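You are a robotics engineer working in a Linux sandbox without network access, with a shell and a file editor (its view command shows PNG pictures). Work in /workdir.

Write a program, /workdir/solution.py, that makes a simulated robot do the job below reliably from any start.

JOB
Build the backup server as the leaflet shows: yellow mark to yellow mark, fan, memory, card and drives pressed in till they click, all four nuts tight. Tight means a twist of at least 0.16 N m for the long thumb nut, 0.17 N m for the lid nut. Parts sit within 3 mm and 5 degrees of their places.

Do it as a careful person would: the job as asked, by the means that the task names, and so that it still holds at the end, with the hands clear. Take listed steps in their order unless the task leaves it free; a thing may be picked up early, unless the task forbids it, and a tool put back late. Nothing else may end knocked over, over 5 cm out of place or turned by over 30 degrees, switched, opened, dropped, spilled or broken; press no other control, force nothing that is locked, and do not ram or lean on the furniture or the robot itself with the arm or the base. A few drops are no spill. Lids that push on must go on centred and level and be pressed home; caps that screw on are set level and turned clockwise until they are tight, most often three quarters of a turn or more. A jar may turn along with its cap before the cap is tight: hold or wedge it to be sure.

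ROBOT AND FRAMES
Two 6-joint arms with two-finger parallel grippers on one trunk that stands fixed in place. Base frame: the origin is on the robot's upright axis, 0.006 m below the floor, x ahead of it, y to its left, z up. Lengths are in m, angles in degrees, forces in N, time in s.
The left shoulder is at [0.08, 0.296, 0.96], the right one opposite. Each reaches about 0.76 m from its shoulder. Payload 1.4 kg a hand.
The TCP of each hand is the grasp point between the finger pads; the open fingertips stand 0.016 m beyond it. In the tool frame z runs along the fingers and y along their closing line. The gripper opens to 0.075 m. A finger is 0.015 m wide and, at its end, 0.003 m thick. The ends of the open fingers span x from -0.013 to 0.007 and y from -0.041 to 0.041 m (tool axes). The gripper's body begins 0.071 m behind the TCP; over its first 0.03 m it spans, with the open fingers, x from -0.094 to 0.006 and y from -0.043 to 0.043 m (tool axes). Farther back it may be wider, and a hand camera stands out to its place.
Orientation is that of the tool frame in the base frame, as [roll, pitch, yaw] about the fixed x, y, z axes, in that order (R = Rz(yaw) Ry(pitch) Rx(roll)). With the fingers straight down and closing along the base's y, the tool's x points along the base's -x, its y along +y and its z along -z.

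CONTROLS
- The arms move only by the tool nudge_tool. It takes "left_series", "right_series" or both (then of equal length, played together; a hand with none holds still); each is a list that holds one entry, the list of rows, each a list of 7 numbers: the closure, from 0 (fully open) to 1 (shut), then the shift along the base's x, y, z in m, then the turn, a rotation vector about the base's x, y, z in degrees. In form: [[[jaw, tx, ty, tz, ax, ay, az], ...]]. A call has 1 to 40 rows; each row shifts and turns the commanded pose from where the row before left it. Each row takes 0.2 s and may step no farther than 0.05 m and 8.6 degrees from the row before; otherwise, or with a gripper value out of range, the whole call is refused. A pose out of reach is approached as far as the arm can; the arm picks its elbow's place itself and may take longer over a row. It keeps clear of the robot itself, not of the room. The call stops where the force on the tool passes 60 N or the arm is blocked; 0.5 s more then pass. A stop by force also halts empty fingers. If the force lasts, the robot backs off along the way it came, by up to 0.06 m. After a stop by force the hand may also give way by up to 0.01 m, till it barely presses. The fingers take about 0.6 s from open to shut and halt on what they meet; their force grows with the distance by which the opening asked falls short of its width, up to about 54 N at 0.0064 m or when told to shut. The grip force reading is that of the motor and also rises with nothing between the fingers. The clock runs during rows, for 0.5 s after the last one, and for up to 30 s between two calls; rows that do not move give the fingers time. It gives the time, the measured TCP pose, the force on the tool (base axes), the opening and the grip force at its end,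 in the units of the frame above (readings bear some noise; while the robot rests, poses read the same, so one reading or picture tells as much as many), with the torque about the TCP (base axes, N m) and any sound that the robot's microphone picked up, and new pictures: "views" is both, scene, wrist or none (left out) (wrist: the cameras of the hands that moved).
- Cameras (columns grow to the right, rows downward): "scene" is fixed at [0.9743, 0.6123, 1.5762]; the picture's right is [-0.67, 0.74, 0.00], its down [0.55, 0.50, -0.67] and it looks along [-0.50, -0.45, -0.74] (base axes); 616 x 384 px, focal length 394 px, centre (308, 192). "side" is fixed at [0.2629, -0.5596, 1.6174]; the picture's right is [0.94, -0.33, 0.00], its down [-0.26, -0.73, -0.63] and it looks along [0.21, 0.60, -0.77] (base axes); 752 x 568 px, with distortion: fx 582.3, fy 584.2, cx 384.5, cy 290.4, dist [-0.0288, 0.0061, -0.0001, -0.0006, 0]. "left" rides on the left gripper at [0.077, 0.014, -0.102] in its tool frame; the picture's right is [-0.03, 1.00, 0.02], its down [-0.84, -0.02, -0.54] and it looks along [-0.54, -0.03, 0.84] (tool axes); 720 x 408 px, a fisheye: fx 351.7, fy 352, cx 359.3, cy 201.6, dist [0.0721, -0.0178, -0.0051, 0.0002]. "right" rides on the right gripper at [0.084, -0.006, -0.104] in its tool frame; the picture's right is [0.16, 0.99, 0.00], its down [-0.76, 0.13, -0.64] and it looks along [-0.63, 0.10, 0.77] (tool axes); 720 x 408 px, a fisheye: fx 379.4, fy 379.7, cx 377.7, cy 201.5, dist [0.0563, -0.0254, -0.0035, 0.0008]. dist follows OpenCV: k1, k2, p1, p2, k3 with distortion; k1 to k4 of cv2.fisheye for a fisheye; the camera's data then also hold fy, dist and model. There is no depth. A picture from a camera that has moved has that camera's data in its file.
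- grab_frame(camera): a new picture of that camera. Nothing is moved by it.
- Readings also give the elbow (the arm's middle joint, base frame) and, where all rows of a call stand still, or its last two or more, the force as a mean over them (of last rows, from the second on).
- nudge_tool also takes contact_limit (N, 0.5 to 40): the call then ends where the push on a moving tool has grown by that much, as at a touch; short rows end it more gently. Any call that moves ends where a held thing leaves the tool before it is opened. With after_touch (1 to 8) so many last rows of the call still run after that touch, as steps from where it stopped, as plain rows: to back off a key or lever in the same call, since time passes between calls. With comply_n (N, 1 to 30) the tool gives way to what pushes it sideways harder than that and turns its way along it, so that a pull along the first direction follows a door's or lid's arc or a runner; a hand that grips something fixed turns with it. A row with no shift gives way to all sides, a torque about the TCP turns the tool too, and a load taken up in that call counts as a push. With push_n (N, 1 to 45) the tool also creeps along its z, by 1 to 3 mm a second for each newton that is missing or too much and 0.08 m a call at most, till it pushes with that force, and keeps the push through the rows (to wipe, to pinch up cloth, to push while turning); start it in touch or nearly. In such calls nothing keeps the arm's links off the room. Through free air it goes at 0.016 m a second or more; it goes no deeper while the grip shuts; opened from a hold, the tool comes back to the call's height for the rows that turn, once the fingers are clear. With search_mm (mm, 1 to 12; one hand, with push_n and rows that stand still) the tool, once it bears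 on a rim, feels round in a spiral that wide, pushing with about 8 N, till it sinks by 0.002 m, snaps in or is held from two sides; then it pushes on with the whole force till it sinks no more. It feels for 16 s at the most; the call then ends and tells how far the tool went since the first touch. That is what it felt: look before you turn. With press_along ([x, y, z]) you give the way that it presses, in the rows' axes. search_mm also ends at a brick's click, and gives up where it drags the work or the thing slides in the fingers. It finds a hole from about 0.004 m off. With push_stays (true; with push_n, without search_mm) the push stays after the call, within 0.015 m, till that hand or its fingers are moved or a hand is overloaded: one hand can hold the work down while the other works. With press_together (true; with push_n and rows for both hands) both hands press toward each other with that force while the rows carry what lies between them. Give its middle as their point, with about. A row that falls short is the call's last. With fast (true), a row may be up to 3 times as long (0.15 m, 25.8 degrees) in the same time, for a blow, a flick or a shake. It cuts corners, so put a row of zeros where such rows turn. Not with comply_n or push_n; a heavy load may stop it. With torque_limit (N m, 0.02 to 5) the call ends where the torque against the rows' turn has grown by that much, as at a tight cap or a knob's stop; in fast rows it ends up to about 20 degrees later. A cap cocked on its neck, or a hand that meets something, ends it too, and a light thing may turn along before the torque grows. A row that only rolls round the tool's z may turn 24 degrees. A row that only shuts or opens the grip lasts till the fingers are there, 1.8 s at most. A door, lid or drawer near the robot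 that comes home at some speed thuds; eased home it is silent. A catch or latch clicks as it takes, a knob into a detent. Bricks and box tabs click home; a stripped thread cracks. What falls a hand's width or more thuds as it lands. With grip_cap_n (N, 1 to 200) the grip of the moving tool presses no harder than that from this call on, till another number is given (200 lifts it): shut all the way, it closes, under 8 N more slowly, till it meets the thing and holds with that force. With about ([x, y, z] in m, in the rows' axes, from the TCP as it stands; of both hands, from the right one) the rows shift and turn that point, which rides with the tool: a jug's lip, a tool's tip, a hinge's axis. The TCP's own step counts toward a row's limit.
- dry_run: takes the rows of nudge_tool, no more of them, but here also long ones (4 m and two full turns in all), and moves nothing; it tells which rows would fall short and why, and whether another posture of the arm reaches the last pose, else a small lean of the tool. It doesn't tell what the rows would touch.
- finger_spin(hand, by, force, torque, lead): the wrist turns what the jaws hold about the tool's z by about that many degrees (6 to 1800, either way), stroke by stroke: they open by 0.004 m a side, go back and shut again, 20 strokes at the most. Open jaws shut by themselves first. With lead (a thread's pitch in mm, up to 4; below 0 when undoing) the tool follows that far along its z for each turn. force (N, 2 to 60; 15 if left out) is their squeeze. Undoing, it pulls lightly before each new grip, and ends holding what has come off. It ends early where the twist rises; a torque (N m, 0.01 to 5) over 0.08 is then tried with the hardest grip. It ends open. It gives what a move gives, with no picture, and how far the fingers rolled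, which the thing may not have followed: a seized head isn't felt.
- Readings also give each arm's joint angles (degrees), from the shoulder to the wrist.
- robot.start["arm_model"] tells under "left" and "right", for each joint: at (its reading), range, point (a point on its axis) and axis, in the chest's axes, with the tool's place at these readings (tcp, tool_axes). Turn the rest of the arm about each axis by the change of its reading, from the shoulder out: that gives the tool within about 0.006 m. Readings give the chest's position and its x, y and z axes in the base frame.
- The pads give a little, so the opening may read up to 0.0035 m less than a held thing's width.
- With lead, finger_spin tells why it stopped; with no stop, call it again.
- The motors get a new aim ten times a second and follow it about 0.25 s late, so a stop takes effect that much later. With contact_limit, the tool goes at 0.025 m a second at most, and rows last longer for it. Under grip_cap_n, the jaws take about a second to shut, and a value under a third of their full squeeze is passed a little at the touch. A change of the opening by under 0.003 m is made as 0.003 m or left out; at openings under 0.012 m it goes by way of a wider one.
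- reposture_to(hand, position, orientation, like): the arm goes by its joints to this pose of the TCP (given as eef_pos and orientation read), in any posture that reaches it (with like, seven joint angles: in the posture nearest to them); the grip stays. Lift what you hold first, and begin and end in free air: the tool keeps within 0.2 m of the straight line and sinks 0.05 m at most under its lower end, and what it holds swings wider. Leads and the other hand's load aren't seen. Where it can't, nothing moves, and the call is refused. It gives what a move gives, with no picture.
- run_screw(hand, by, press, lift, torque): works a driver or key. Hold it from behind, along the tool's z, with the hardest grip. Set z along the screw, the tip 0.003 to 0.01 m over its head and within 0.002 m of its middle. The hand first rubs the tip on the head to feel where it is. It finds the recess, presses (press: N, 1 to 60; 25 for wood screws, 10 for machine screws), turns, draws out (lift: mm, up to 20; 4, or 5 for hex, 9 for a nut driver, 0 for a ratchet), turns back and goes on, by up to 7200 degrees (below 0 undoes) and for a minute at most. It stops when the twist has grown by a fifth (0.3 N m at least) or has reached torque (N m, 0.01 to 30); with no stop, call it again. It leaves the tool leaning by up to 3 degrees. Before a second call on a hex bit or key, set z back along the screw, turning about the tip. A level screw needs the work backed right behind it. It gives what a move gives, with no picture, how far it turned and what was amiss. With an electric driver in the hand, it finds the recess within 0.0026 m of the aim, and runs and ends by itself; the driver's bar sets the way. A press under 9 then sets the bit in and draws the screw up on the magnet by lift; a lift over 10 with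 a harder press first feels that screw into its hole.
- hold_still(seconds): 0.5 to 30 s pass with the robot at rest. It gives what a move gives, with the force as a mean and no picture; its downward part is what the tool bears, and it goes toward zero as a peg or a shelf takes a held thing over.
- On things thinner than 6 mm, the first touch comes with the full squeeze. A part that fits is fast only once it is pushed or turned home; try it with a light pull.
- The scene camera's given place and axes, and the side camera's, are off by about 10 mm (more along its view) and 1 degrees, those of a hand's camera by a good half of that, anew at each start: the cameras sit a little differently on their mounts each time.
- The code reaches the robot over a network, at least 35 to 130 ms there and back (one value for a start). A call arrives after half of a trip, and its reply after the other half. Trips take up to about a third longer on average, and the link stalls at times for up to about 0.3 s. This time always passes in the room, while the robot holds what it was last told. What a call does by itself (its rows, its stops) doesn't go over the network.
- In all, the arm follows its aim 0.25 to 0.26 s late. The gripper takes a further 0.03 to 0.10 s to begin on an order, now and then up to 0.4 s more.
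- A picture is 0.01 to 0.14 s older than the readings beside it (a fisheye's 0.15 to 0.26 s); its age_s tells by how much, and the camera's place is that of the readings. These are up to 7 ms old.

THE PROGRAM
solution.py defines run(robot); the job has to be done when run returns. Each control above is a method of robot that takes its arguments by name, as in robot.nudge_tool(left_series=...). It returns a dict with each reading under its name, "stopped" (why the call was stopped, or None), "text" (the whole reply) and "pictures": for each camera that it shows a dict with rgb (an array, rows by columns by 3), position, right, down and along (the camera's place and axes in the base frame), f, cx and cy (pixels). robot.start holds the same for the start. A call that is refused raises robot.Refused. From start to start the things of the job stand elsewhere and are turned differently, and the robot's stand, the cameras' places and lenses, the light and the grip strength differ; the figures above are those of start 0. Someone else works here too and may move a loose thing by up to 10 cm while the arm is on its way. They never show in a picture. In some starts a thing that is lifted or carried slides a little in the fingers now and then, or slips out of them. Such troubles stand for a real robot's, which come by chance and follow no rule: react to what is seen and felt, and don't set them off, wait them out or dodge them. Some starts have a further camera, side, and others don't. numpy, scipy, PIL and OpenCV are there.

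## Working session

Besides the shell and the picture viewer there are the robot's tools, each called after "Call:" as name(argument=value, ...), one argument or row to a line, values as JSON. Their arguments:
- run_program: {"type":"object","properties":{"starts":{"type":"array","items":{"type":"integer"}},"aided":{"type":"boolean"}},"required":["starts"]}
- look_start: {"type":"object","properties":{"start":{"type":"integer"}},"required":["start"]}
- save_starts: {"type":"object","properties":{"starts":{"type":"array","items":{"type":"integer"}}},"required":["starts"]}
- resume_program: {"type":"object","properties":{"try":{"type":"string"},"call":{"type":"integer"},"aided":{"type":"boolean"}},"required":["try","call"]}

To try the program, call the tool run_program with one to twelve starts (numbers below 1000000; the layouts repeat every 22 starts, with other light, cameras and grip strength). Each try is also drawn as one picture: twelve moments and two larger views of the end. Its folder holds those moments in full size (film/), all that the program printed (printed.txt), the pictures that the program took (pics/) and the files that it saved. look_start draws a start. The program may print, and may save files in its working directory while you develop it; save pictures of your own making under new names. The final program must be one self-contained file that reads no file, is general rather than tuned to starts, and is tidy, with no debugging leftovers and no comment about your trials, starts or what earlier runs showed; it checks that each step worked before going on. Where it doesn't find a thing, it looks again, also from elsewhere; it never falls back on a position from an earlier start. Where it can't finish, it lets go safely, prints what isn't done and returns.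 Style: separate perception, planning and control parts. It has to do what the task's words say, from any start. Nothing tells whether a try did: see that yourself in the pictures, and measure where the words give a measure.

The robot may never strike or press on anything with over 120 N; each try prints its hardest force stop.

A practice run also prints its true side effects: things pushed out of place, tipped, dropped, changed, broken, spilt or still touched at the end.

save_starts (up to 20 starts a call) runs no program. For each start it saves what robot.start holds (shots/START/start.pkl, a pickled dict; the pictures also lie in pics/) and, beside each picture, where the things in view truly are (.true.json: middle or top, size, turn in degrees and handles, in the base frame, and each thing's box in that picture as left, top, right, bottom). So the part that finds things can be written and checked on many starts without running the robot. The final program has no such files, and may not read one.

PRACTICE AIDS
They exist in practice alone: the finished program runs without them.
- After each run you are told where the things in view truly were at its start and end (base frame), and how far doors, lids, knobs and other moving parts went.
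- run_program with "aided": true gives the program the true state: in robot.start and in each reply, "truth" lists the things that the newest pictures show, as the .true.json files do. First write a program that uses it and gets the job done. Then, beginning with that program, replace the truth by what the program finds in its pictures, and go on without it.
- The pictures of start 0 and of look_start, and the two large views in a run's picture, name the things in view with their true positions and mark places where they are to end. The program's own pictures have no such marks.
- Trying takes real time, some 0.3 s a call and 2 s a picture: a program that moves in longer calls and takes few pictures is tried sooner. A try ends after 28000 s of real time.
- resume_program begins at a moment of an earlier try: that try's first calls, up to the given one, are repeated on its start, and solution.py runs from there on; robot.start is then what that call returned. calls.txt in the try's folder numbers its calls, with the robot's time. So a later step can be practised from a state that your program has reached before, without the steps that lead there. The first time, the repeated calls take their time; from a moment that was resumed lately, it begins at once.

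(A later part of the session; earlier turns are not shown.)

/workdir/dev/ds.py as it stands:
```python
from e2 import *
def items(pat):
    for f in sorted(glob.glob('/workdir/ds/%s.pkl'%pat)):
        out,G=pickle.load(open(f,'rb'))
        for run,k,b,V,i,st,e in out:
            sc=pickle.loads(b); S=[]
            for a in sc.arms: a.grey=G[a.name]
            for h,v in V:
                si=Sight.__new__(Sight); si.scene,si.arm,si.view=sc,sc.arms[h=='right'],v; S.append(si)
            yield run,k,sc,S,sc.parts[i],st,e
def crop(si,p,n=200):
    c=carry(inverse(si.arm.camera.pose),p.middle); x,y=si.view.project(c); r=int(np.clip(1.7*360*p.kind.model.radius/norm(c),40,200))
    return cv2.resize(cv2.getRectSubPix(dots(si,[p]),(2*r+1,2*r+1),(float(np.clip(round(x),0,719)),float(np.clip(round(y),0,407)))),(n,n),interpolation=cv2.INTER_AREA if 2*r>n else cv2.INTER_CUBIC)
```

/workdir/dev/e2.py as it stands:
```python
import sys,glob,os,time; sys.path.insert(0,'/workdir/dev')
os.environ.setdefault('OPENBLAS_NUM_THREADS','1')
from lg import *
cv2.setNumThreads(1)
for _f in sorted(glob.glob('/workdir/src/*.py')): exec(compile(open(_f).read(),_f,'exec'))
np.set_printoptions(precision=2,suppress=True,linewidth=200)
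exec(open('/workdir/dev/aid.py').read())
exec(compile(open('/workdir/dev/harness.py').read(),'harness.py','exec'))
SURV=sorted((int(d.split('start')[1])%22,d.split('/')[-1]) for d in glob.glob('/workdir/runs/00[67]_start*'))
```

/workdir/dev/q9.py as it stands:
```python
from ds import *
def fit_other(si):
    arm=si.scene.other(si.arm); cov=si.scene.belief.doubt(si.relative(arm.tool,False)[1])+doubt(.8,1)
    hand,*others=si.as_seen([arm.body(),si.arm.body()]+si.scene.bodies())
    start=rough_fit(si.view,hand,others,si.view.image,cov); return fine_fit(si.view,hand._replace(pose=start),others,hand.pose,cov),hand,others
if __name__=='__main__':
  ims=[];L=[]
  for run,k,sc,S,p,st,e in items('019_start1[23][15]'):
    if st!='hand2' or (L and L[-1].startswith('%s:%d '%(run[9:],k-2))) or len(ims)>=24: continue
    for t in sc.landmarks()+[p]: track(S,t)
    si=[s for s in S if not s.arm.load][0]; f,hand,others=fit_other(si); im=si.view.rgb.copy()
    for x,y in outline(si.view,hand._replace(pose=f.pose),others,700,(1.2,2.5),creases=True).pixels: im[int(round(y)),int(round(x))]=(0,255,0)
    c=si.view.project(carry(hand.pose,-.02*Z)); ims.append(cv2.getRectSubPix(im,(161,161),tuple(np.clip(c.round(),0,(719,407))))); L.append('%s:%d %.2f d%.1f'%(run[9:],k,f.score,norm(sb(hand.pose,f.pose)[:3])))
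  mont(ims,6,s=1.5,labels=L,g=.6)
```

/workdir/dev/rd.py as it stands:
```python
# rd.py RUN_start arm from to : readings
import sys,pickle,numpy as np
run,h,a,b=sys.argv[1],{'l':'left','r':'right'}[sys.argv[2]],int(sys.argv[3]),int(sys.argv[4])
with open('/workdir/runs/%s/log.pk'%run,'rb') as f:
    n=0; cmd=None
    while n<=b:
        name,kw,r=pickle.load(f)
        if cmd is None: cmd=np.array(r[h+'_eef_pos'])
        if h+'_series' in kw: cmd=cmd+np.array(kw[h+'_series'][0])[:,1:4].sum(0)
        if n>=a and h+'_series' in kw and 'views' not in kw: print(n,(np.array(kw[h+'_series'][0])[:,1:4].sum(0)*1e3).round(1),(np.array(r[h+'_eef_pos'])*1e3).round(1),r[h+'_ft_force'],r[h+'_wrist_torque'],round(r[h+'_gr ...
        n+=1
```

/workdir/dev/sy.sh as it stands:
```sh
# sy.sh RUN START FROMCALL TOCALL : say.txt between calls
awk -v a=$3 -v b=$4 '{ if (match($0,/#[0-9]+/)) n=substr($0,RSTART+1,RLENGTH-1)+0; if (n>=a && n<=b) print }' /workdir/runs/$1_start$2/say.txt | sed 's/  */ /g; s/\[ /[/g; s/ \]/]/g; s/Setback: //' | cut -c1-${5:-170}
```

```bash
cd /workdir && cat src/z_job.py src/p_nuts.py
```

```text
# =============================================================================
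# The job
# =============================================================================

# Stations of the left and the right camera over the table: bearing, radius, height, tilt, lean and roll.
HALF_SWEEP = [((-5, 0.30, 0.94, -12, 0, 0), (42, 0.33, 0.94, -5, 0, -20)),
              ((0, 0.42, 0.95, 8, -15, 80), (30, 0.46, 0.95, 15, 10, -90)),
              ((0, 0.44, 0.95, 10, 10, -80), (20, 0.44, 0.95, 10, -10, 70))]
SWEEP = np.array([[(-22, 0.36, 0.94, 0, -10, 70)] * 2, *HALF_SWEEP, *(pair[::-1] for pair in HALF_SWEEP[::-1]),
                  [(-40, 0.26, 0.95, -12, 0, 0)] * 2])
TRIES = 7


class Job:
    """The leaflet's steps in their order, each checked before the next."""

    def __init__(self, robot):
        self.scene = Scene(robot.start)
        self.rig = Rig(robot, self.scene)
        self.hands = Hands(self.rig)
        self.sweeps = 0
        self.frame_place, self.board_trail = None, []
        self.placed, self.clicked, self.done = {}, dict.fromkeys(SEATS, False), set()

    def look_round(self):
        """Surveys the table with the free hands, each time from other places."""
        free = [arm for arm in self.scene.arms if not arm.load]
        for arm in self.scene.arms if self.scene.frame.found else []:
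            self.hands.park(arm)
        for arm in free:
            self.rig.open(arm)
        change = np.sin(2.2 * self.sweeps) * np.array([(10, 0.02, 0, 8, 0, 25), (-10, 0.02, 0, 8, 0, -25)])
        self.sweeps += 1
        Survey(self.scene, self.rig.sweep(free, np.maximum(SWEEP + change, (-40, 0, 0, -90, -90, -180)))).find_all()

    def find(self, things, sweeps):
        for _ in range(sweeps):
            if not all(thing.found for thing in things):
                self.look_round()

    def bring_frame(self, stage):
        """Slides the frame to where the arms can do a stage, after putting aside what lies in its way."""
        scene, hands = self.scene, self.hands
        self.empty_hands()
        for _ in range(4):
            with scene.belief.on_trial():
                if self.board_trail:
                    scene.board.put(scene.table, self.board_trail[0], ON_TABLE)
                self.frame_place, way = scene.frame.pose, frame_way(scene, stage)
            if not way:
                return
            self.return_board()
            for part in in_the_way(scene, way):
                hold = way_aside(scene, part, way)[0]
                hands.pick(hold, part)
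                hands.set_down(hold.arm, way_aside(scene, part, way, present_hold(hold.arm))[1])
            hands.slide(scene.frame, first_leg(way))

    def bring_board(self, seats):
        """Slides the parts board for a while, if parts for these seats are too far off on it or shut in behind it."""
        board = self.scene.board
        way = board_way(self.scene, seats) if board.found else []
        if way:
            self.board_trail += first_leg(way)
            self.hands.slide(board, first_leg(way))

    def return_board(self):
        """Slides the parts board back the way it came."""
        board, trail = self.scene.board, self.board_trail
        for _ in range(3 if trail else 0):
            distances = [separation(board.pose, pose, 0.1) for pose in trail]
            if distances[0] > 0.025:
                self.hands.slide(board, first_leg([board.pose, *trail[max(np.argmin(distances) - 1, 0)::-1]]))
        del trail[1:]

    def fetch(self, seat):
        """Gets a part for the seat into a hand that can seat it, and gives their fitting."""
        scene, hands = self.scene, self.hands
        has_failed = scene.variety > 1 and any(arm.load for arm in scene.arms)
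        for moves_made in range(6):
            if not any(arm.load for arm in scene.arms):
                self.pick_for(seat)
            arm, = (arm for arm in scene.arms if arm.load)
            move = Itinerary(scene, arm.load, seat).from_hold(present_hold(arm), has_failed and not moves_made)
            if move.action == SEAT:
                return Fitting(hands, arm, arm.load, seat, move.target)
            if move.action is None:
                break
            (hands.hand_over if move.action == HAND_OVER else hands.set_down)(arm, move.target)
        raise Setback(f'the {seat.kind.name} does not come to lie right in a hand')

    def pick_for(self, seat):
        """Picks up a part for the seat. Where none can be got there even after a new survey, things are first moved about."""
        scene = self.scene
        self.find([part for part in scene.parts if part.kind is seat.kind], 1)
        if separation(self.frame_place, scene.frame.pose, 0.12) > 0.03:
            self.bring_frame([seat])
        parts = [part for part in scene.loose_parts() if part.kind is seat.kind]
        remedies = [(self.bring_frame, [seat]), (self.bring_board, [seat])] + [(self.hands.rake, part) for part in parts]
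        while parts:
            cost, hold, part = cheapest([(*Itinerary(scene, part, seat).from_rest()[:2], part) for part in parts])
            if np.isfinite(cost):
                return self.hands.pick(hold, part)
            if not (remedies and scene.variety):
                break
            remedy, subject = remedies.pop(0)
            remedy(subject)
        for part in parts:
            scene.lose(part)
        raise Setback(f'no {seat.kind.name} was within reach')

    def fit(self, fitting, *steps):
        """Takes a part through the steps of its fitting, and leaves it in its seat."""
        seat = fitting.seat
        self.rig.clicked = self.clicked[seat]
        try:
            for step in steps:
                step()
        except Setback:
            if not fitting.is_fast:
                raise
        self.placed[seat], self.clicked[seat] = fitting.part, self.rig.clicked and seat.clicks
        self.hands.let_go(fitting.arm, self.scene.frame)
        if seat.kind in (PROCESSOR, SINK, LID):
            lying = stepped(fitting.twin, np.clip(fitting.offset(), -0.02, 0.02) * (1, 1, 0, 0, 0, 1))
            fitting.part.put(self.scene.frame, self.scene.seat_pose(seat) @ lying, doubt((1.5, 1.5, 0.7), (0.4, 0.4, 1.5)))
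        self.clicked[seat] &= self.rig.clicked
        self.inspect(seat, fitting.watchers)

    def place(self, seat):
        """Puts a part into a seat. One that already stands there, and may be fast, is left in it."""
        self.clicked[seat] = False
        for part in self.scene.loose_parts():
            if part.kind is seat.kind and seat.kind not in (SINK, LID) and self.is_in(seat, part):
                self.placed[seat] = part
                return part.ride_on(self.scene.frame, doubt(1, 2))
        fitting = self.fetch(seat)
        fitting.come_over()
        steps = [fitting.lay] if seat.kind is PROCESSOR else [fitting.enter] + [fitting.press_in] * seat.clicks
        self.fit(fitting, *steps)

    def press_again(self, seat):
        """Takes a new hold on a thin part where it stands, to set it upright and press it in."""
        part = self.placed[seat]
        if not np.isfinite(Itinerary(self.scene, part, seat).least):
            self.bring_frame([seat])
        hold = Itinerary(self.scene, part, seat).best_hold()
        self.hands.take(hold, part)
        del self.placed[seat]
        fitting = Fitting(self.hands, hold.arm, part, seat, np.eye(4))
        self.fit(fitting, fitting.post_watcher, fitting.look, fitting.straighten, fitting.press, fitting.press_in)

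    def errors(self, seat, part):
        """How far a part is from home: sideways, upwards, and in degrees."""
        home = self.scene.seat_pose(seat)
        step = step_between(home, part.pose)
        return norm(step[:2]), step[2], part.kind.apart(home, part.pose)

    def is_in(self, seat, part):
        aside, height, angle = self.errors(seat, part)
        return aside < (12 if seat.kind is PROCESSOR else 4.5) * MM and height < (seat.entered + 2) * MM and angle < 20

    def is_home(self, seat):
        """A part that has clicked or is tight, and still seems amiss after it has been seen to, gets the benefit of the doubt."""
        aside, height, angle = self.errors(seat, self.placed[seat])
        if seat.clicks:
            return self.clicked[seat] and abs(self.scene.lean(self.placed[seat], seat)) < 4 + 1.5 * self.scene.variety
        if seat.kind.round:
            return height < (2.8 + self.scene.variety) * MM
        return aside < 3 * MM and height < 2.8 * MM and angle < 4

    def inspect(self, seat, arms, felt=False, tight=False):
        """Looks at the part in a seat; one that has come out counts as loose again. One that has clicked can at most lean."""
        scene, part = self.scene, self.placed[seat]
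        if self.clicked[seat]:
            part.put(scene.frame, scene.seat_pose(seat), doubt((0.7, 0.7, 1.2), 0.8 + 4 * unit(np.array(seat.slot))))
            if part.kind in THIN:
                self.hands.examine(arms, part)
            return
        seen = self.hands.examine(arms, part) or felt
        if not (tight or seen and self.is_in(seat, part)):
            del self.placed[seat]
            part.ride_on(scene.table, doubt(2, 5))
            part.parent = part.parent if seen else None
            raise Setback(f'the {part.kind.name} has not stayed in its seat')

    def bed_in(self, seat):
        """Rubs the processor about under the fingertips, so that it drops off the rim of its socket."""
        scene, part = self.scene, self.placed[seat]
        hold = touch_on(scene, part, seat)
        self.hands.touch(hold, part)
        part.ride_on(hold.arm.tool, doubt(0, 0))
        try:
            fitting = Fitting(self.hands, hold.arm, part, seat, np.eye(4))
            fitting.rub([offset()] * int(fitting.miss(offset()) / (2.5 * MM)) + list(star_strokes(4, 8, fitting.radius)), -np.inf)
            self.rig.lead({hold.arm: [hold.arm.tool.pose]})
        finally:
            part.put(scene.frame, scene.seat_pose(seat), doubt(1.5, 2))
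        self.hands.withdraw(hold.arm)
        self.rig.open(hold.arm)
        self.inspect(seat, [hold.arm])

    def press_home(self, seat):
        """Presses a part down with the fingertips, towards its higher end."""
        part = self.placed[seat]
        end = np.array(seat.slot) * MM
        hold = touch_on(self.scene, part, seat, end * np.clip(part.pose[2, :3] @ end / (3 * MM), -0.6, 0.6))
        self.rig.clicked = False
        try:
            self.hands.touch(hold, part)
            self.hands.press_on(hold.arm, carry(hold.arm.tool.pose, FINGERTIPS))
        finally:
            self.clicked[seat] = self.rig.clicked
        self.hands.withdraw(hold.arm)
        part.loosen(doubt((0.5, 0.5, 3), 2))
        self.inspect(seat, [hold.arm])

    def screw_down(self, seat):
        spanner = Spanner(self.hands, self.placed[seat], seat)
        tight = spanner.run_down()
        self.placed[seat].put(self.scene.frame, self.scene.seat_pose(seat), doubt((0.5, 0.5, 1.5 if tight else 5), 1))
        self.inspect(seat, [spanner.arm], felt=True, tight=tight)
        if not tight:
            raise Setback(f'the {seat.kind.name} is not tight yet')

    def install(self, seat):
        if seat in self.done:
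            self.done.remove(seat)
            self.inspect(seat, [])
        if seat not in self.placed:
            self.place(seat)
        if seat.kind is PROCESSOR:
            self.bed_in(seat)
        elif seat.kind.round:
            self.screw_down(seat)
        elif seat.clicks and not self.is_home(seat):
            (self.press_again if seat.kind in THIN else self.press_home)(seat)
        elif not self.is_home(seat):
            self.placed.pop(seat).ride_on(self.scene.table, doubt(1, 2))
        if seat not in self.placed or not self.is_home(seat):
            raise Setback(f'the {seat.kind.name} is not home yet')
        self.done.add(seat)

    def recover(self):
        """Gets the hands into free air, and sees what they still hold."""
        for arm in self.scene.arms:
            with suppress(Setback):
                if not arm.load:
                    self.rig.open(arm, arm.opening + RELEASE_SPREAD)
                if arm.tool.pose[2, 3] < self.scene.table.pose[2, 3] + 0.16:
                    self.rig.lead({arm: [raised(arm, arm.tool.pose, 0.035, 0)]})
                if arm.load:
                    self.hands.check_load(arm)
        for arm in self.scene.arms:
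            with suppress(Setback):
                if self.scene.other(arm).load:
                    self.hands.park(arm)

    def empty_hands(self):
        """Sets down in the open what the hands hold."""
        for arm in self.scene.arms:
            if arm.load:
                self.hands.set_down(arm, way_aside(self.scene, arm.load, [self.scene.frame.pose] * 2, present_hold(arm))[1])

    def persist(self, step, *arguments, tries=TRIES):
        """Tries a step till it works, taking stock anew now and then, and tells whether it did."""
        lost = False
        for attempt in range(tries):
            self.scene.variety = min(attempt, 3)
            try:
                if attempt % 3 == 2 and any(arm.load and arm.load.kind in DETOURS[STAND] for arm in self.scene.arms):
                    self.empty_hands()
                if lost or attempt and (attempt % 3 == 2 or step != self.install):
                    self.look_round()
                step(*arguments)
                return True
            except (Setback, ValueError) as setback:
                print(f'Setback: {setback}.')
                lost = isinstance(setback, Lost)
                self.recover()
        return False

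    def build(self):
        """Goes through the stages. Before the lid goes on, the parts that can be knocked aslant are checked again."""
        self.find(self.scene.things, 2)
        self.find([self.scene.frame], 2)
        for stage in STAGES if self.scene.frame.found else []:
            self.persist(self.bring_frame, stage, tries=4)
            if stage in (SLOTS, BAYS):
                self.persist(self.bring_board, stage, tries=3)
            if not all(self.persist(self.install, seat) for seat in stage + SLOTS * (stage is BAYS)):
                return
            if stage is not SLOTS:
                self.persist(self.return_board, tries=4)

    def finish(self):
        """Lets go, puts the board back, gets the hands clear, and tells what is left undone."""
        for step in self.empty_hands, self.return_board, *(partial(self.hands.park, arm) for arm in self.scene.arms):
            with suppress(Setback):
                step()
        undone = [seat.kind.name for seat in SEATS if seat not in self.done]
        print(f'Not done: {", ".join(undone)}.' if undone else 'The server is built.')


def run(robot):
    job = Job(robot)
    try:
        job.build()
    finally:
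        job.finish()


# =============================================================================
# Control: running a nut down its stud
# =============================================================================

PITCH = 0.8 * MM
RUNNING_GRIP = 25
# Twists in N m as read, with the wrist's own friction: where a nut begins to resist, what it has to
# withstand bout after bout while the fingers slip round it, and what it has to withstand but once.
SNUG, FIRM, TIGHT = 0.16, 0.22, 0.36


class Spanner:
    """A hand that turns a nut clockwise, stroke by stroke. Its angles count about the stud."""

    def __init__(self, hands, nut, seat):
        self.hands, self.rig, self.scene = hands, hands.rig, hands.scene
        self.nut, self.seat = nut, seat
        self.hold, self.angles = widest_stroke(self.scene, nut, seat)
        self.arm, self.bearing = self.hold.arm, 7
        self.height = self.seen_height()

    @property
    def grip_point(self):
        return carry(self.arm.tool.pose @ inverse(self.hold.pose), np.array(self.nut.kind.pinches[0].middle) * MM)

    def seen_height(self):
        return (inverse(self.scene.seat_pose(self.seat)) @ self.nut.pose)[2, 3]

    def tool_at(self, angles):
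        return self.scene.seat_pose(self.seat) @ shift(z=max(self.height, 0)) @ turn(Z, angles) @ self.hold.pose

    def twist(self, angles, push, **options):
        """Turns through the angles, bearing down, and gives the twist (N m) that is left against it."""
        self.rig.lead({self.arm: self.tool_at(angles)}, 0.04, -push * Z, self.grip_point, **options)
        return self.arm.torque[2]

    def grip(self, force):
        self.rig.shut(self.arm, force)
        if abs(self.arm.opening - self.hold.width) > 4.5 * MM:
            raise Setback(f'the fingers have missed the {self.nut.kind.name}')

    def swing_back(self, angles):
        self.rig.open(self.arm, self.hold.width + PICK_SPREAD)
        self.rig.lead({self.arm: self.tool_at(angles)}, 0.04, fast=True)
        self.rig.settle(self.arm, self.tool_at(self.angles[0]), 1.5 * MM, 2)

    def stroke(self):
        """Grips lightly, turns as far as the hand can, and lets go. Gives the twist that was met."""
        self.grip(RUNNING_GRIP)
        met = self.twist(self.angles[1:], 2.5, fast=True)
        self.height -= 0.8 * PITCH * np.ptp(self.angles) / 360
        self.swing_back(self.angles[::-1])
        return met

    def come_on(self):
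        self.hands.park(self.scene.other(self.arm))
        self.rig.travel(self.arm, self.tool_at(self.angles[0]) @ shift(z=-APPROACH), self.hold.width + PICK_SPREAD)
        self.hands.view_server([self.arm], self.nut)
        self.height = self.seen_height()
        for back in 0.7 * APPROACH, 0:
            self.rig.settle(self.arm, self.tool_at(self.angles[0]) @ shift(z=-back), MM, 2)

    def bout(self):
        """Twists a little at a time with the hardest grip, while the nut is neither loose nor tight, and gives the twist met.

        The hand bears down so that the frame stays put, and harder the next time if that has turned along."""
        self.grip(FULL_GRIP)
        met, places, frame, stood = [], [], self.scene.frame, self.scene.frame.pose
        for angle in np.unique(np.minimum((3, 5, 8, 12, 20, 30, 45, 60), np.ptp(self.angles))):
            met.append(self.twist(self.angles[:1] - angle, self.bearing))
            places.append(self.grip_point[:2])
            dragged = norm(places[-1] - places[0]) > 5 * MM
            if dragged or np.mean([0, *met][-2:]) > (TIGHT if angle < 20 else FIRM) or len(met) > 3 and max(met[-2:]) < SNUG:
                break
        self.rig.lead({self.arm: [self.arm.tool.pose]}, 0.04)
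        self.swing_back(self.angles[0] - np.linspace(angle, 0, 3))
        if max(met) > SNUG:
            frame.loosen(ON_TABLE * (1 if dragged else 0.02))
            self.hands.view_server([self.arm])
            self.rig.settle(self.arm, self.tool_at(self.angles[0]), MM, 2)
            self.bearing = min(self.bearing + 6 * (separation(stood, frame.pose, 0.1) > 7 * MM), 19)
        return np.mean(met[-2:])

    def run_down(self):
        """Turns the nut till it is tight, or has had many more turns than its stud calls for."""
        self.come_on()
        snug, bouts, tight = self.height < 3 * MM, [], False
        for _ in range(30 + int(2 * self.seat.depth * MM / PITCH * 360 / np.ptp(self.angles))):
            bouts = bouts + [self.bout()] if snug else []
            snug = (max(bouts[-2:]) if snug else self.stroke()) > SNUG
            tight = bool(bouts) and (bouts[-1] > TIGHT or len(bouts) > 6 and np.mean(bouts[-5:]) > FIRM or len(bouts) > 15)
            if tight:
                break
        self.hands.withdraw(self.arm)
        return tight
```

```bash
cd /workdir/dev && cat q8.py | head -40; cat ov.py | head -30; sh sy.sh 025 174 380 480 200 | head -70
```

```text
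from ds import *
ims=[];L=[]
for a in sys.argv[2:]:
  s,n=a.split(':')
  for k,sc,S in looks('%s_start%s'%(sys.argv[1],s),int(n),int(n)):
    P=[a.load for a in sc.arms if a.load] or [min((p for p in sc.parts if p.found),key=lambda p:norm(p.middle-S[0].arm.tool.pose[:3,3]))]
    track(S,P[0],False)
    for si in S:
        c=carry(inverse(si.arm.camera.pose),P[0].middle); x,y=si.view.project(c); r=int(np.clip(1.5*360*P[0].kind.model.radius/norm(c),30,200))
        ims.append(cv2.resize(cv2.getRectSubPix(dots(si,[]),(2*r+1,2*r+1),(float(x),float(y))),(200,200),interpolation=cv2.INTER_CUBIC)); L.append(a+si.arm.name[0])
mont(ims,6,labels=L,g=.6)
# ov.py RUN start:call{l|r} ... : overlays, half size
import sys,cv2,numpy as np
ims=[cv2.resize(cv2.imread('/workdir/runs/%s_start%s/o_%s.jpg'%(sys.argv[1],*a.split(':'))),(720,408),interpolation=cv2.INTER_AREA) for a in sys.argv[2:]]
for i,a in zip(ims,sys.argv[2:]): cv2.putText(i,a,(5,15),0,.5,(0,255,255))
if len(ims)%2 and len(ims)>1: ims.append(0*ims[0])
cv2.imwrite('/workdir/v/a.png',np.vstack([np.hstack(ims[k:k+2]) for k in range(0,len(ims),2)]))
 #381 look r:frame 0.88/269 d0.4 l:frame 0.76/214 d1.5 l:sink 0.85/125 d0.4 r:sink 0.72/96 d0.2 l:nut 0.98/42 d3.7 r:nut 0.60/55 d2.6
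 was [-1. -0. 19.7] est [-0.7 0.9 18.4 0.4 1.2 -0.7] true [2.5 5.4 20.7 39. 18.]
 #382 look r:frame 0.89/267 d0.6 l:frame 0.77/211 d0.2 l:sink 0.85/128 d0.3 r:sink 0.72/95 d0.9 l:nut 1.00/65 d2.0 r:nut 0.69/57 d1.4
 was [-0.7 0.9 18.4] est [-0.7 1.4 18. 1. 1.3 -0.7] true [2.5 5.4 20.7 39. 18.]
 #387 look r:frame 0.86/257 d0.4 l:frame 0.79/222 d0.7 l:sink 0.85/128 d0.1 r:sink 0.87/81 d0.9 l:nut 0.94/57 d3.1 r:nut 0.71/35 d3.4
 was [0.5 -0.6 11.7] est [0.9 -0.4 10.5 0.9 -0.3 0.5] true [3.5 3.5 15. 40. 18.]
 #392 look r:frame 0.86/263 d0.4 l:frame 0.82/220 d0.6 l:sink 0.88/129 d0.3 r:sink 0.90/79 d0.2 l:nut 1.00/44 d2.6 r:nut 0.62/47 d1.8
 was [-1.4 1.7 15.5] est [-0.6 1.5 16.2 -0.4 -0.2 -0.3] true [2.5 6.3 18.8 39. 16.]
 #397 look r:frame 0.83/264 d0.2 l:frame 0.81/220 d0.7 l:sink 0.88/125 d0.2 r:sink 0.82/80 d0.2 l:nut 0.95/39 d2.7 r:nut 0.76/49 d3.2
 was [-0.5 0.3 14.7] est [1.2 3.7 15. 4.4 -1.5 -0.5] true [2.6 4.5 17.9 39. 17.]
 strokes 8 z 9.7 9.5 9.7 9.6 9.6 9.6 9.9 9.1
 #411 look r:frame 0.90/237 d0.4 l:frame 0.77/222 d2.4 l:sink 0.85/115 d0.3 r:sink 0.94/52 d0.5 l:nut 1.00/47 d1.3
 was [0.4 0.7 9.1] est [0.5 -0.9 10.5 -0.8 0.3 -0.2] true [2.6 2.6 13.2 40. 11.]
 strokes 3 z 10.8 10.9 0.6
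 #415 look r:frame 0.91/233 d0.4 l:frame 0.80/220 d1.1 l:sink 0.81/129 d0.2 r:sink 1.00/40 d0.6 l:nut 0.96/42 d2.7
 was [4.1 5.6 0.6] est [4.5 6.3 -0.4 1.9 -1.2 2.5] true [6.2 8.4 3.7 43. 14.]
 #417 look r:frame 0.88/269 d0.2 l:frame 0.80/215 d0.9 l:sink 0.82/119 d0.1 r:sink 0.69/95 d0.2 l:nut 0.98/69 d3.5
 was [3.1 7.5 25.] est [5.3 7.5 24.1 2.4 -3.3 1.9] true [5.2 9.3 27.3 43. 14.]
 #419 look r:frame 0.84/253 d0.2 l:frame 0.77/217 d1.0 l:sink 0.77/118 d0.3 r:sink 0.95/58 d3.0 l:nut 1.00/67 d2.4
 was [-0.6 -0.7 18.8] est [0.9 -0.8 17.8 -0.1 -0.3 0.] true [2.6 2.6 21.6 41. 11.]
 #420 look r:frame 0.86/252 d0.2 l:frame 0.76/216 d0.1 l:sink 0.78/118 d0.2 r:sink 0.87/59 d2.8 l:nut 1.00/70 d2.2
 was [0.9 -0.8 17.8] est [0.8 -0.8 17.4 -0.1 -0.3 -0.1] true [2.6 2.6 21.6 41. 11.]
 #424 look r:frame 0.88/244 d0.2 l:frame 0.75/219 d0.4 l:sink 0.77/118 d0.6 r:sink 0.95/57 d0.3 l:nut 1.00/69 d14.4
 was [0.1 0. 14.1] est [-3.6 -4.7 15.3 -6.5 5.1 -0.6] true [1.7 2.5 18.8 41. 11.]
 #429 look r:frame 0.89/266 d0.3 l:frame 0.79/216 d0.7 l:sink 0.85/134 d0.4 r:sink 0.65/94 d1.6 l:nut 1.00/61 d3.6 r:nut 0.56/55 d3.3
 was [0.2 -0.7 14.] est [1.1 -0. 15.2 0.7 -0.5 -0.2] true [3.5 4.5 18.8 41. 19.]
 #434 look r:frame 0.87/265 d0.1 l:frame 0.78/219 d0.6 l:sink 0.86/129 d0.7 r:sink 0.80/80 d0.5 l:nut 0.96/55 d2.6 r:nut 0.60/44 d2.2
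 was [0.6 -0.7 13.9] est [0.8 1.2 12.8 1.9 0. 0.7] true [3.5 4.5 16.9 41. 18.]
 strokes 4 z 2.9 -3.3 -3.2 -3.5
 #444 look r:frame 0.89/236 d0.1 l:frame 0.80/221 d0.9 l:sink 0.87/139 d0.1 r:sink 0.84/49 d0.7 l:nut 1.00/57 d1.1
 was [2.7 4. -3.5] est [2.5 3.6 -2.4 0.1 -0.3 0.1] true [5.3 7.4 2.8 41. 16.]
 #446 look r:frame 0.91/268 d0.2 l:frame 0.77/221 d0.8 l:sink 0.84/134 d0.2 r:sink 0.72/98 d0.3 l:nut 0.95/55 d1.0 r:nut 0.64/62 d4.8
 was [2.8 3.6 21.7] est [3.4 3.3 21.7 -0.3 -1.1 0.3] true [5.3 7.4 25.4 42. 17.]
 #449 look r:frame 0.87/267 d0.1 l:frame 0.78/218 d0.4 l:sink 0.81/127 d0.4 r:sink 0.68/96 d0.5 l:nut 1.00/59 d1.4 r:nut 0.57/56 d2.9
 was [-0.4 -1.6 18.3] est [0.5 -2.4 18.2 0. -0.2 0.3] true [3.6 1.7 21.6 41. 16.]
 #450 look r:frame 0.86/267 d0.1 l:frame 0.78/219 d0.1 l:sink 0.82/125 d0.4 r:sink 0.70/97 d0.5 l:nut 0.97/42 d1.0 r:nut 0.57/57 d2.7
 was [0.5 -2.4 18.2] est [0.5 -2.4 18.3 -0. -0.2 0.3] true [3.6 1.7 21.6 41. 16.]
 #453 look r:frame 0.83/260 d0.1 l:frame 0.79/218 d0.6 l:sink 0.86/124 d0.1 r:sink 0.84/75 d1.6 l:nut 0.94/57 d2.5 r:nut 0.64/42 d5.4
 was [-0. -0.3 14.2] est [0.1 -0.3 13.6 0.5 0.5 0.5] true [3.5 3.5 17.9 41. 16.]
 strokes 4 z -2.0 -3.1 -3.2 -3.3
 #459 look r:frame 0.90/234 d0.1 l:frame 0.81/220 d1.2 l:sink 0.89/129 d0.2 r:sink 0.97/41 d0.2 l:nut 0.98/54 d1.1
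 was [1.7 0.7 -3.3] est [2.1 1.7 -2.2 -0.8 0. -0.6] true [5.3 6.4 2.8 40. 16.]
 #464 look r:frame 0.87/261 d0.1 l:frame 0.79/225 d1.5 l:sink 0.75/167 d0.9 r:sink 0.72/104 d1.0 MISS nut
 vantage True el 51 d 0.20 apart 106 cpu 0.3
 #467 look l:frame 0.77/267 d1.0 l:sink 0.84/161 d0.4 MISS nut
 vantage True el 50 d 0.20 apart 79 cpu 0.1
 #469 look r:frame 0.84/213 d0.8 r:sink 0.86/172 d0.6 MISS nut
!! #469 the long thumb nut has not stayed in its seat.
```

```bash
cd /workdir/dev && cat ds.py | head -70; sh sy.sh 025 174 360 381 200 | head -20
```

```text
from e2 import *
def items(pat):
    for f in sorted(glob.glob('/workdir/ds/%s.pkl'%pat)):
        out,G=pickle.load(open(f,'rb'))
        for run,k,b,V,i,st,e in out:
            sc=pickle.loads(b); S=[]
            for a in sc.arms: a.grey=G[a.name]
            for h,v in V:
                si=Sight.__new__(Sight); si.scene,si.arm,si.view=sc,sc.arms[h=='right'],v; S.append(si)
            yield run,k,sc,S,sc.parts[i],st,e
def crop(si,p,n=200):
    c=carry(inverse(si.arm.camera.pose),p.middle); x,y=si.view.project(c); r=int(np.clip(1.7*360*p.kind.model.radius/norm(c),40,200))
    return cv2.resize(cv2.getRectSubPix(dots(si,[p]),(2*r+1,2*r+1),(float(np.clip(round(x),0,719)),float(np.clip(round(y),0,407)))),(n,n),interpolation=cv2.INTER_AREA if 2*r>n else cv2.INTER_CUBIC)
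 #361 look l:board 0.98/86 d1.3 l:nut 0.94/110 d1.0
 #366 look l:nut 0.94/80 d4.4
 miss [0.4 -0.8 0.1 -0. -0.1 0.]
 width 17.6/19.1 53.4
 lift 0 27
 #375 look l:nut 0.76/69 d9.0
 in hand [5. 2.2 5.7 -1.3 9.8 -2.3]
 vantage True el 22 d 0.40 apart 68 cpu 0.5
== checkpoint ov3 call 377 t 637.8 cpu 66
 #378 look r:frame 0.86/276 d1.1 l:frame 0.77/219 d1.7 l:sink 0.86/113 d1.3 r:sink 0.77/96 d0.3 l:nut 0.99/76 d8.2
 was [2.7 0.5 30.4] est [5.2 -3.2 27.8 -4.4 -1.8 -1.8] true [7.3 3.7 28.2 38. 15.]
 #381 look r:frame 0.88/269 d0.4 l:frame 0.76/214 d1.5 l:sink 0.85/125 d0.4 r:sink 0.72/96 d0.2 l:nut 0.98/42 d3.7 r:nut 0.60/55 d2.6
 was [-1. -0. 19.7] est [-0.7 0.9 18.4 0.4 1.2 -0.7] true [2.5 5.4 20.7 39. 18.]
```

```bash
cd /workdir/dev && python q8.py 025 174:381 174:417 174:453 172:283 172:288 172:293 2>&1 | tail -3
```

```text
(no output)
```

View /workdir/v/a.png

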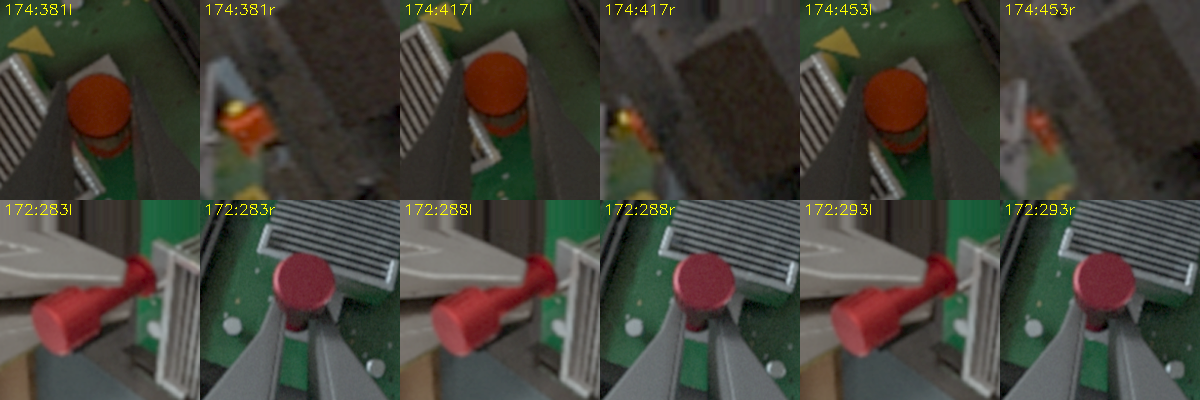

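```bash
cd /workdir/dev && sed -e 's/dots(si,\[\])/dots(si,P)/' -e 's/(200,200)/(300,300)/' -e 's/mont(ims,6/mont(ims,4/' q8.py > q9.py && python q9.py 025 174:375 174:381 174:417 174:453 2>&1 | tail -3; sh sy.sh 025 172 262 314 220 | head -50
```

```text
 #271 look l:frame 0.78/184 d0.2 r:frame 0.66/229 d1.5 r:sink 0.99/139 d0.8 l:sink 0.87/145 d0.3 l:nut 0.74/141 d6.4 r:nut 0.77/84 d0.3
 was [3.3 -8.6 9.9] est [4. -9.3 11.1 -3.9 -1.5 2.1] true [4.1 -7.8 13.7 36. 5.]
 #273 look l:frame 0.77/186 d0.1 r:frame 0.64/229 d1.5 r:sink 0.91/143 d0.4 l:sink 0.88/138 d0.1 l:nut 0.83/137 d5.1 r:nut 0.81/88 d1.0
 was [4.4 -8.7 15.5] est [5.2 -7.6 14.4 -2.5 -3.1 1.6] true [4.1 -6.8 16.8 37. 5.]
 #278 look l:frame 0.79/176 d0.2 r:frame 0.66/237 d1.6 r:sink 0.92/138 d0.6 l:sink 0.87/140 d0.2 r:nut 0.87/86 d2.4 l:nut 0.84/129 d1.0
 was [1.6 -5.4 14.8] est [2.5 -6. 16.2 -4.3 1.6 -0.3] true [3.1 -4.6 17.8 35. 4.]
 #283 look l:frame 0.78/180 d0.2 r:frame 0.65/222 d1.2 r:sink 0.94/140 d0.5 l:sink 0.87/140 d0.2 l:nut 0.78/130 d3.4 r:nut 0.90/86 d0.7
 was [2.7 -5.6 12.3] est [2.4 -6.6 11.6 -1.6 -1.2 -0.3] true [3.1 -5.7 13.7 35. 2.]
 #288 look l:frame 0.77/185 d0.2 r:frame 0.64/223 d0.6 r:sink 0.92/138 d0.6 l:sink 0.87/153 d0.3 r:nut 0.89/85 d0.8 l:nut 0.73/130 d4.0
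 was [2.3 -6.9 12.8] est [2.4 -7. 13.4 -1.9 -1.5 -0.] true [2. -5.7 15.8 35. 3.]
 #293 look l:frame 0.75/188 d0.1 r:frame 0.63/224 d0.3 r:sink 0.93/137 d0.3 l:sink 0.87/148 d0.2 l:nut 0.80/136 d4.6 r:nut 0.82/88 d0.3
 was [2.6 -6.8 14.1] est [2.5 -6.9 14.1 -1.5 -1.3 0.] true [3.1 -5.7 16.8 35. 2.]
 #298 look l:frame 0.77/175 d0.1 r:frame 0.62/228 d1.3 r:sink 0.92/139 d0.4 l:sink 0.86/136 d0.3 l:nut 0.76/132 d5.2 r:nut 0.81/85 d0.2
 was [1.2 -6.8 13.3] est [2.3 -6.3 13.7 -2.1 -0.6 -0.3] true [3.1 -5.7 15.8 35. 3.]
 #303 look l:frame 0.76/179 d0.0 r:frame 0.64/228 d0.1 r:sink 0.88/138 d0.6 l:sink 0.87/135 d0.6 l:nut 0.77/133 d4.9 r:nut 0.81/87 d0.4
 was [2.2 -6.3 13.6] est [2.4 -6.4 13.7 -2.1 -0.6 -0.3] true [3.1 -5.7 15.8 35. 3.]
 #308 look l:frame 0.74/184 d0.0 r:frame 0.63/225 d0.5 r:sink 0.91/139 d0.7 l:sink 0.87/135 d0.2 l:nut 0.77/140 d5.4 r:nut 0.83/86 d0.6
 was [2.3 -7. 13.8] est [2.7 -6.6 14.1 -2.4 -0.6 -0.1] true [3.1 -5.7 16.8 36. 3.]
!! #312 the long thumb nut does not come over its seat.
```

View /workdir/v/a.png

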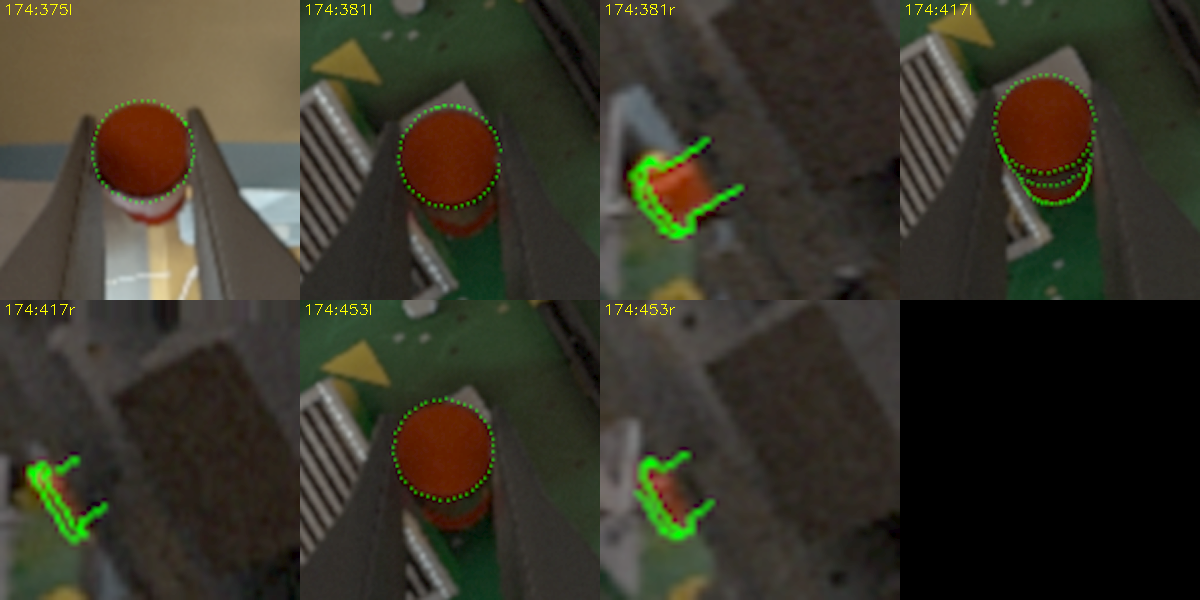

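```bash
cd /workdir/dev && python rd.py 025_start172 r 268 296 | cut -c1-170 | head -32; python ov.py 025 172:293l 172:293r; grep -n "def slip" -A12 ../src/d_belief.py
```

```text
268 [ 2.4  0.4 -1.9] [410.1 -52.7 788.8] [-4.4, -3.1, 5.2] [-0.16, -0.14, -0.44] 9.0
269 [ 9.  -0.3  5.7] [411.9 -54.9 789.1] [-7.4, -2.8, 7.8] [-0.54, -0.15, -0.66] 9.0
270 [0.4 6.2 1.7] [408.7 -54.  789.9] [-16.1, -5.7, 9.2] [-0.46, -0.27, -0.86] 9.0
272 [-16.9  -6.1  18.8] [409.  -54.5 794.8] [2.9, -0.3, -3.4] [0.04, 0.07, -0.1] 9.0
274 [ 7.9  3.2 -4.7] [411.5 -53.4 795.3] [4.9, -1.7, -3.4] [-0.07, 0.08, -0.24] 9.0
275 [-0.2  0.6  2. ] [411.6 -53.2 795.2] [0.7, -3.1, 0.7] [-0.17, 0.03, -0.22] 9.0
276 [0.3 0.5 1.3] [411.8 -53.1 795.3] [1.4, -2.4, 0.1] [-0.27, 0.02, -0.32] 9.0
277 [0.4 0.4 0.9] [411.7 -53.2 795.2] [-1.5, -2.5, -0.5] [-0.1, -0.08, -0.32] 9.0
279 [-0.3  2.2 -0.6] [411.2 -52.3 791. ] [1.5, -2.7, -0.6] [-0.23, 0.03, -0.26] 9.0
280 [1.9 1.3 4.2] [410.9 -52.  791.3] [-4.1, -2.5, -3.2] [0.11, 0.08, -0.24] 9.0
281 [2.1 1.  3.5] [410.7 -52.4 792. ] [-4.1, -2.6, -3.9] [0.21, 0.11, -0.34] 9.0
282 [-1.  -0.7 -1.2] [411.1 -52.2 792. ] [-5.7, -1.4, -1.3] [0.03, 0.05, -0.2] 9.0
284 [ 0.9 -1.7  0.1] [410.9 -53.2 793.7] [-8.6, -1.6, -1.2] [0.06, 0.09, -0.32] 9.0
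285 [ 0.7 -1.1 -1.2] [411.1 -53.5 793.7] [-9.2, -2.3, 0.0] [0.02, 0.08, -0.3] 9.0
286 [-0.  -0.8 -1. ] [411.6 -53.6 793.9] [-1.0, -1.3, -1.1] [-0.22, -0.02, -0.33] 9.0
287 [ 0.7 -0.1  0.2] [411.3 -53.2 793.3] [-8.5, -1.9, 1.6] [-0.18, 0.01, -0.28] 9.0
289 [ 0.2 -0.8 -0.4] [411.8 -54.4 794.2] [-10.4, -1.5, 2.2] [-0.17, -0.03, -0.37] 9.0
290 [-2.1  0.3 -1.9] [411.5 -53.5 794.5] [-0.6, -2.4, -0.4] [-0.26, -0.05, -0.32] 9.0
291 [ 0.2  0.7 -0. ] [411.  -53.2 794.3] [-5.2, -1.7, 0.9] [-0.06, 0.07, -0.3] 9.0
292 [0.3 0.4 0.2] [411.1 -53.1 794.4] [-3.9, -2.9, 0.6] [-0.07, 0.1, -0.25] 9.0
294 [ 0.7 -1.  -5.7] [411.4 -53.5 795. ] [-8.5, -2.3, 2.7] [-0.22, -0.08, -0.49] 9.0
295 [-2.6 -2.  -4.6] [411.8 -53.6 793.2] [-4.2, -1.8, 3.8] [-0.43, -0.05, -0.36] 9.0
296 [-0.6 -0.6 -1. ] [411.9 -53.4 793.3] [-0.6, -1.2, 2.3] [-0.33, -0.04, -0.37] 9.0
243:    def slip(self, share):
244-        """The doubt of the load's pose after a share of a usual slip between the pads; a round one may also skew."""
245-        about_pads, skew = swung(self.load.local[:3, 3] - PADS), 4 if self.load.kind.round else 0.6
246-        return share ** 2 * about_pads @ doubt((3, 0.3, 3), (skew, 5, skew)) @ about_pads.T
247-
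248-    def body(self):
249-        return Body(hand_model(self.side, round(self.opening / MM)), self.tool.pose, 1.0)
250-
251-
252-class Thing(Node):
253-    """A thing on the table, in a hand or in the server."""
254-
255-    def __init__(self, belief, kind, size):
```

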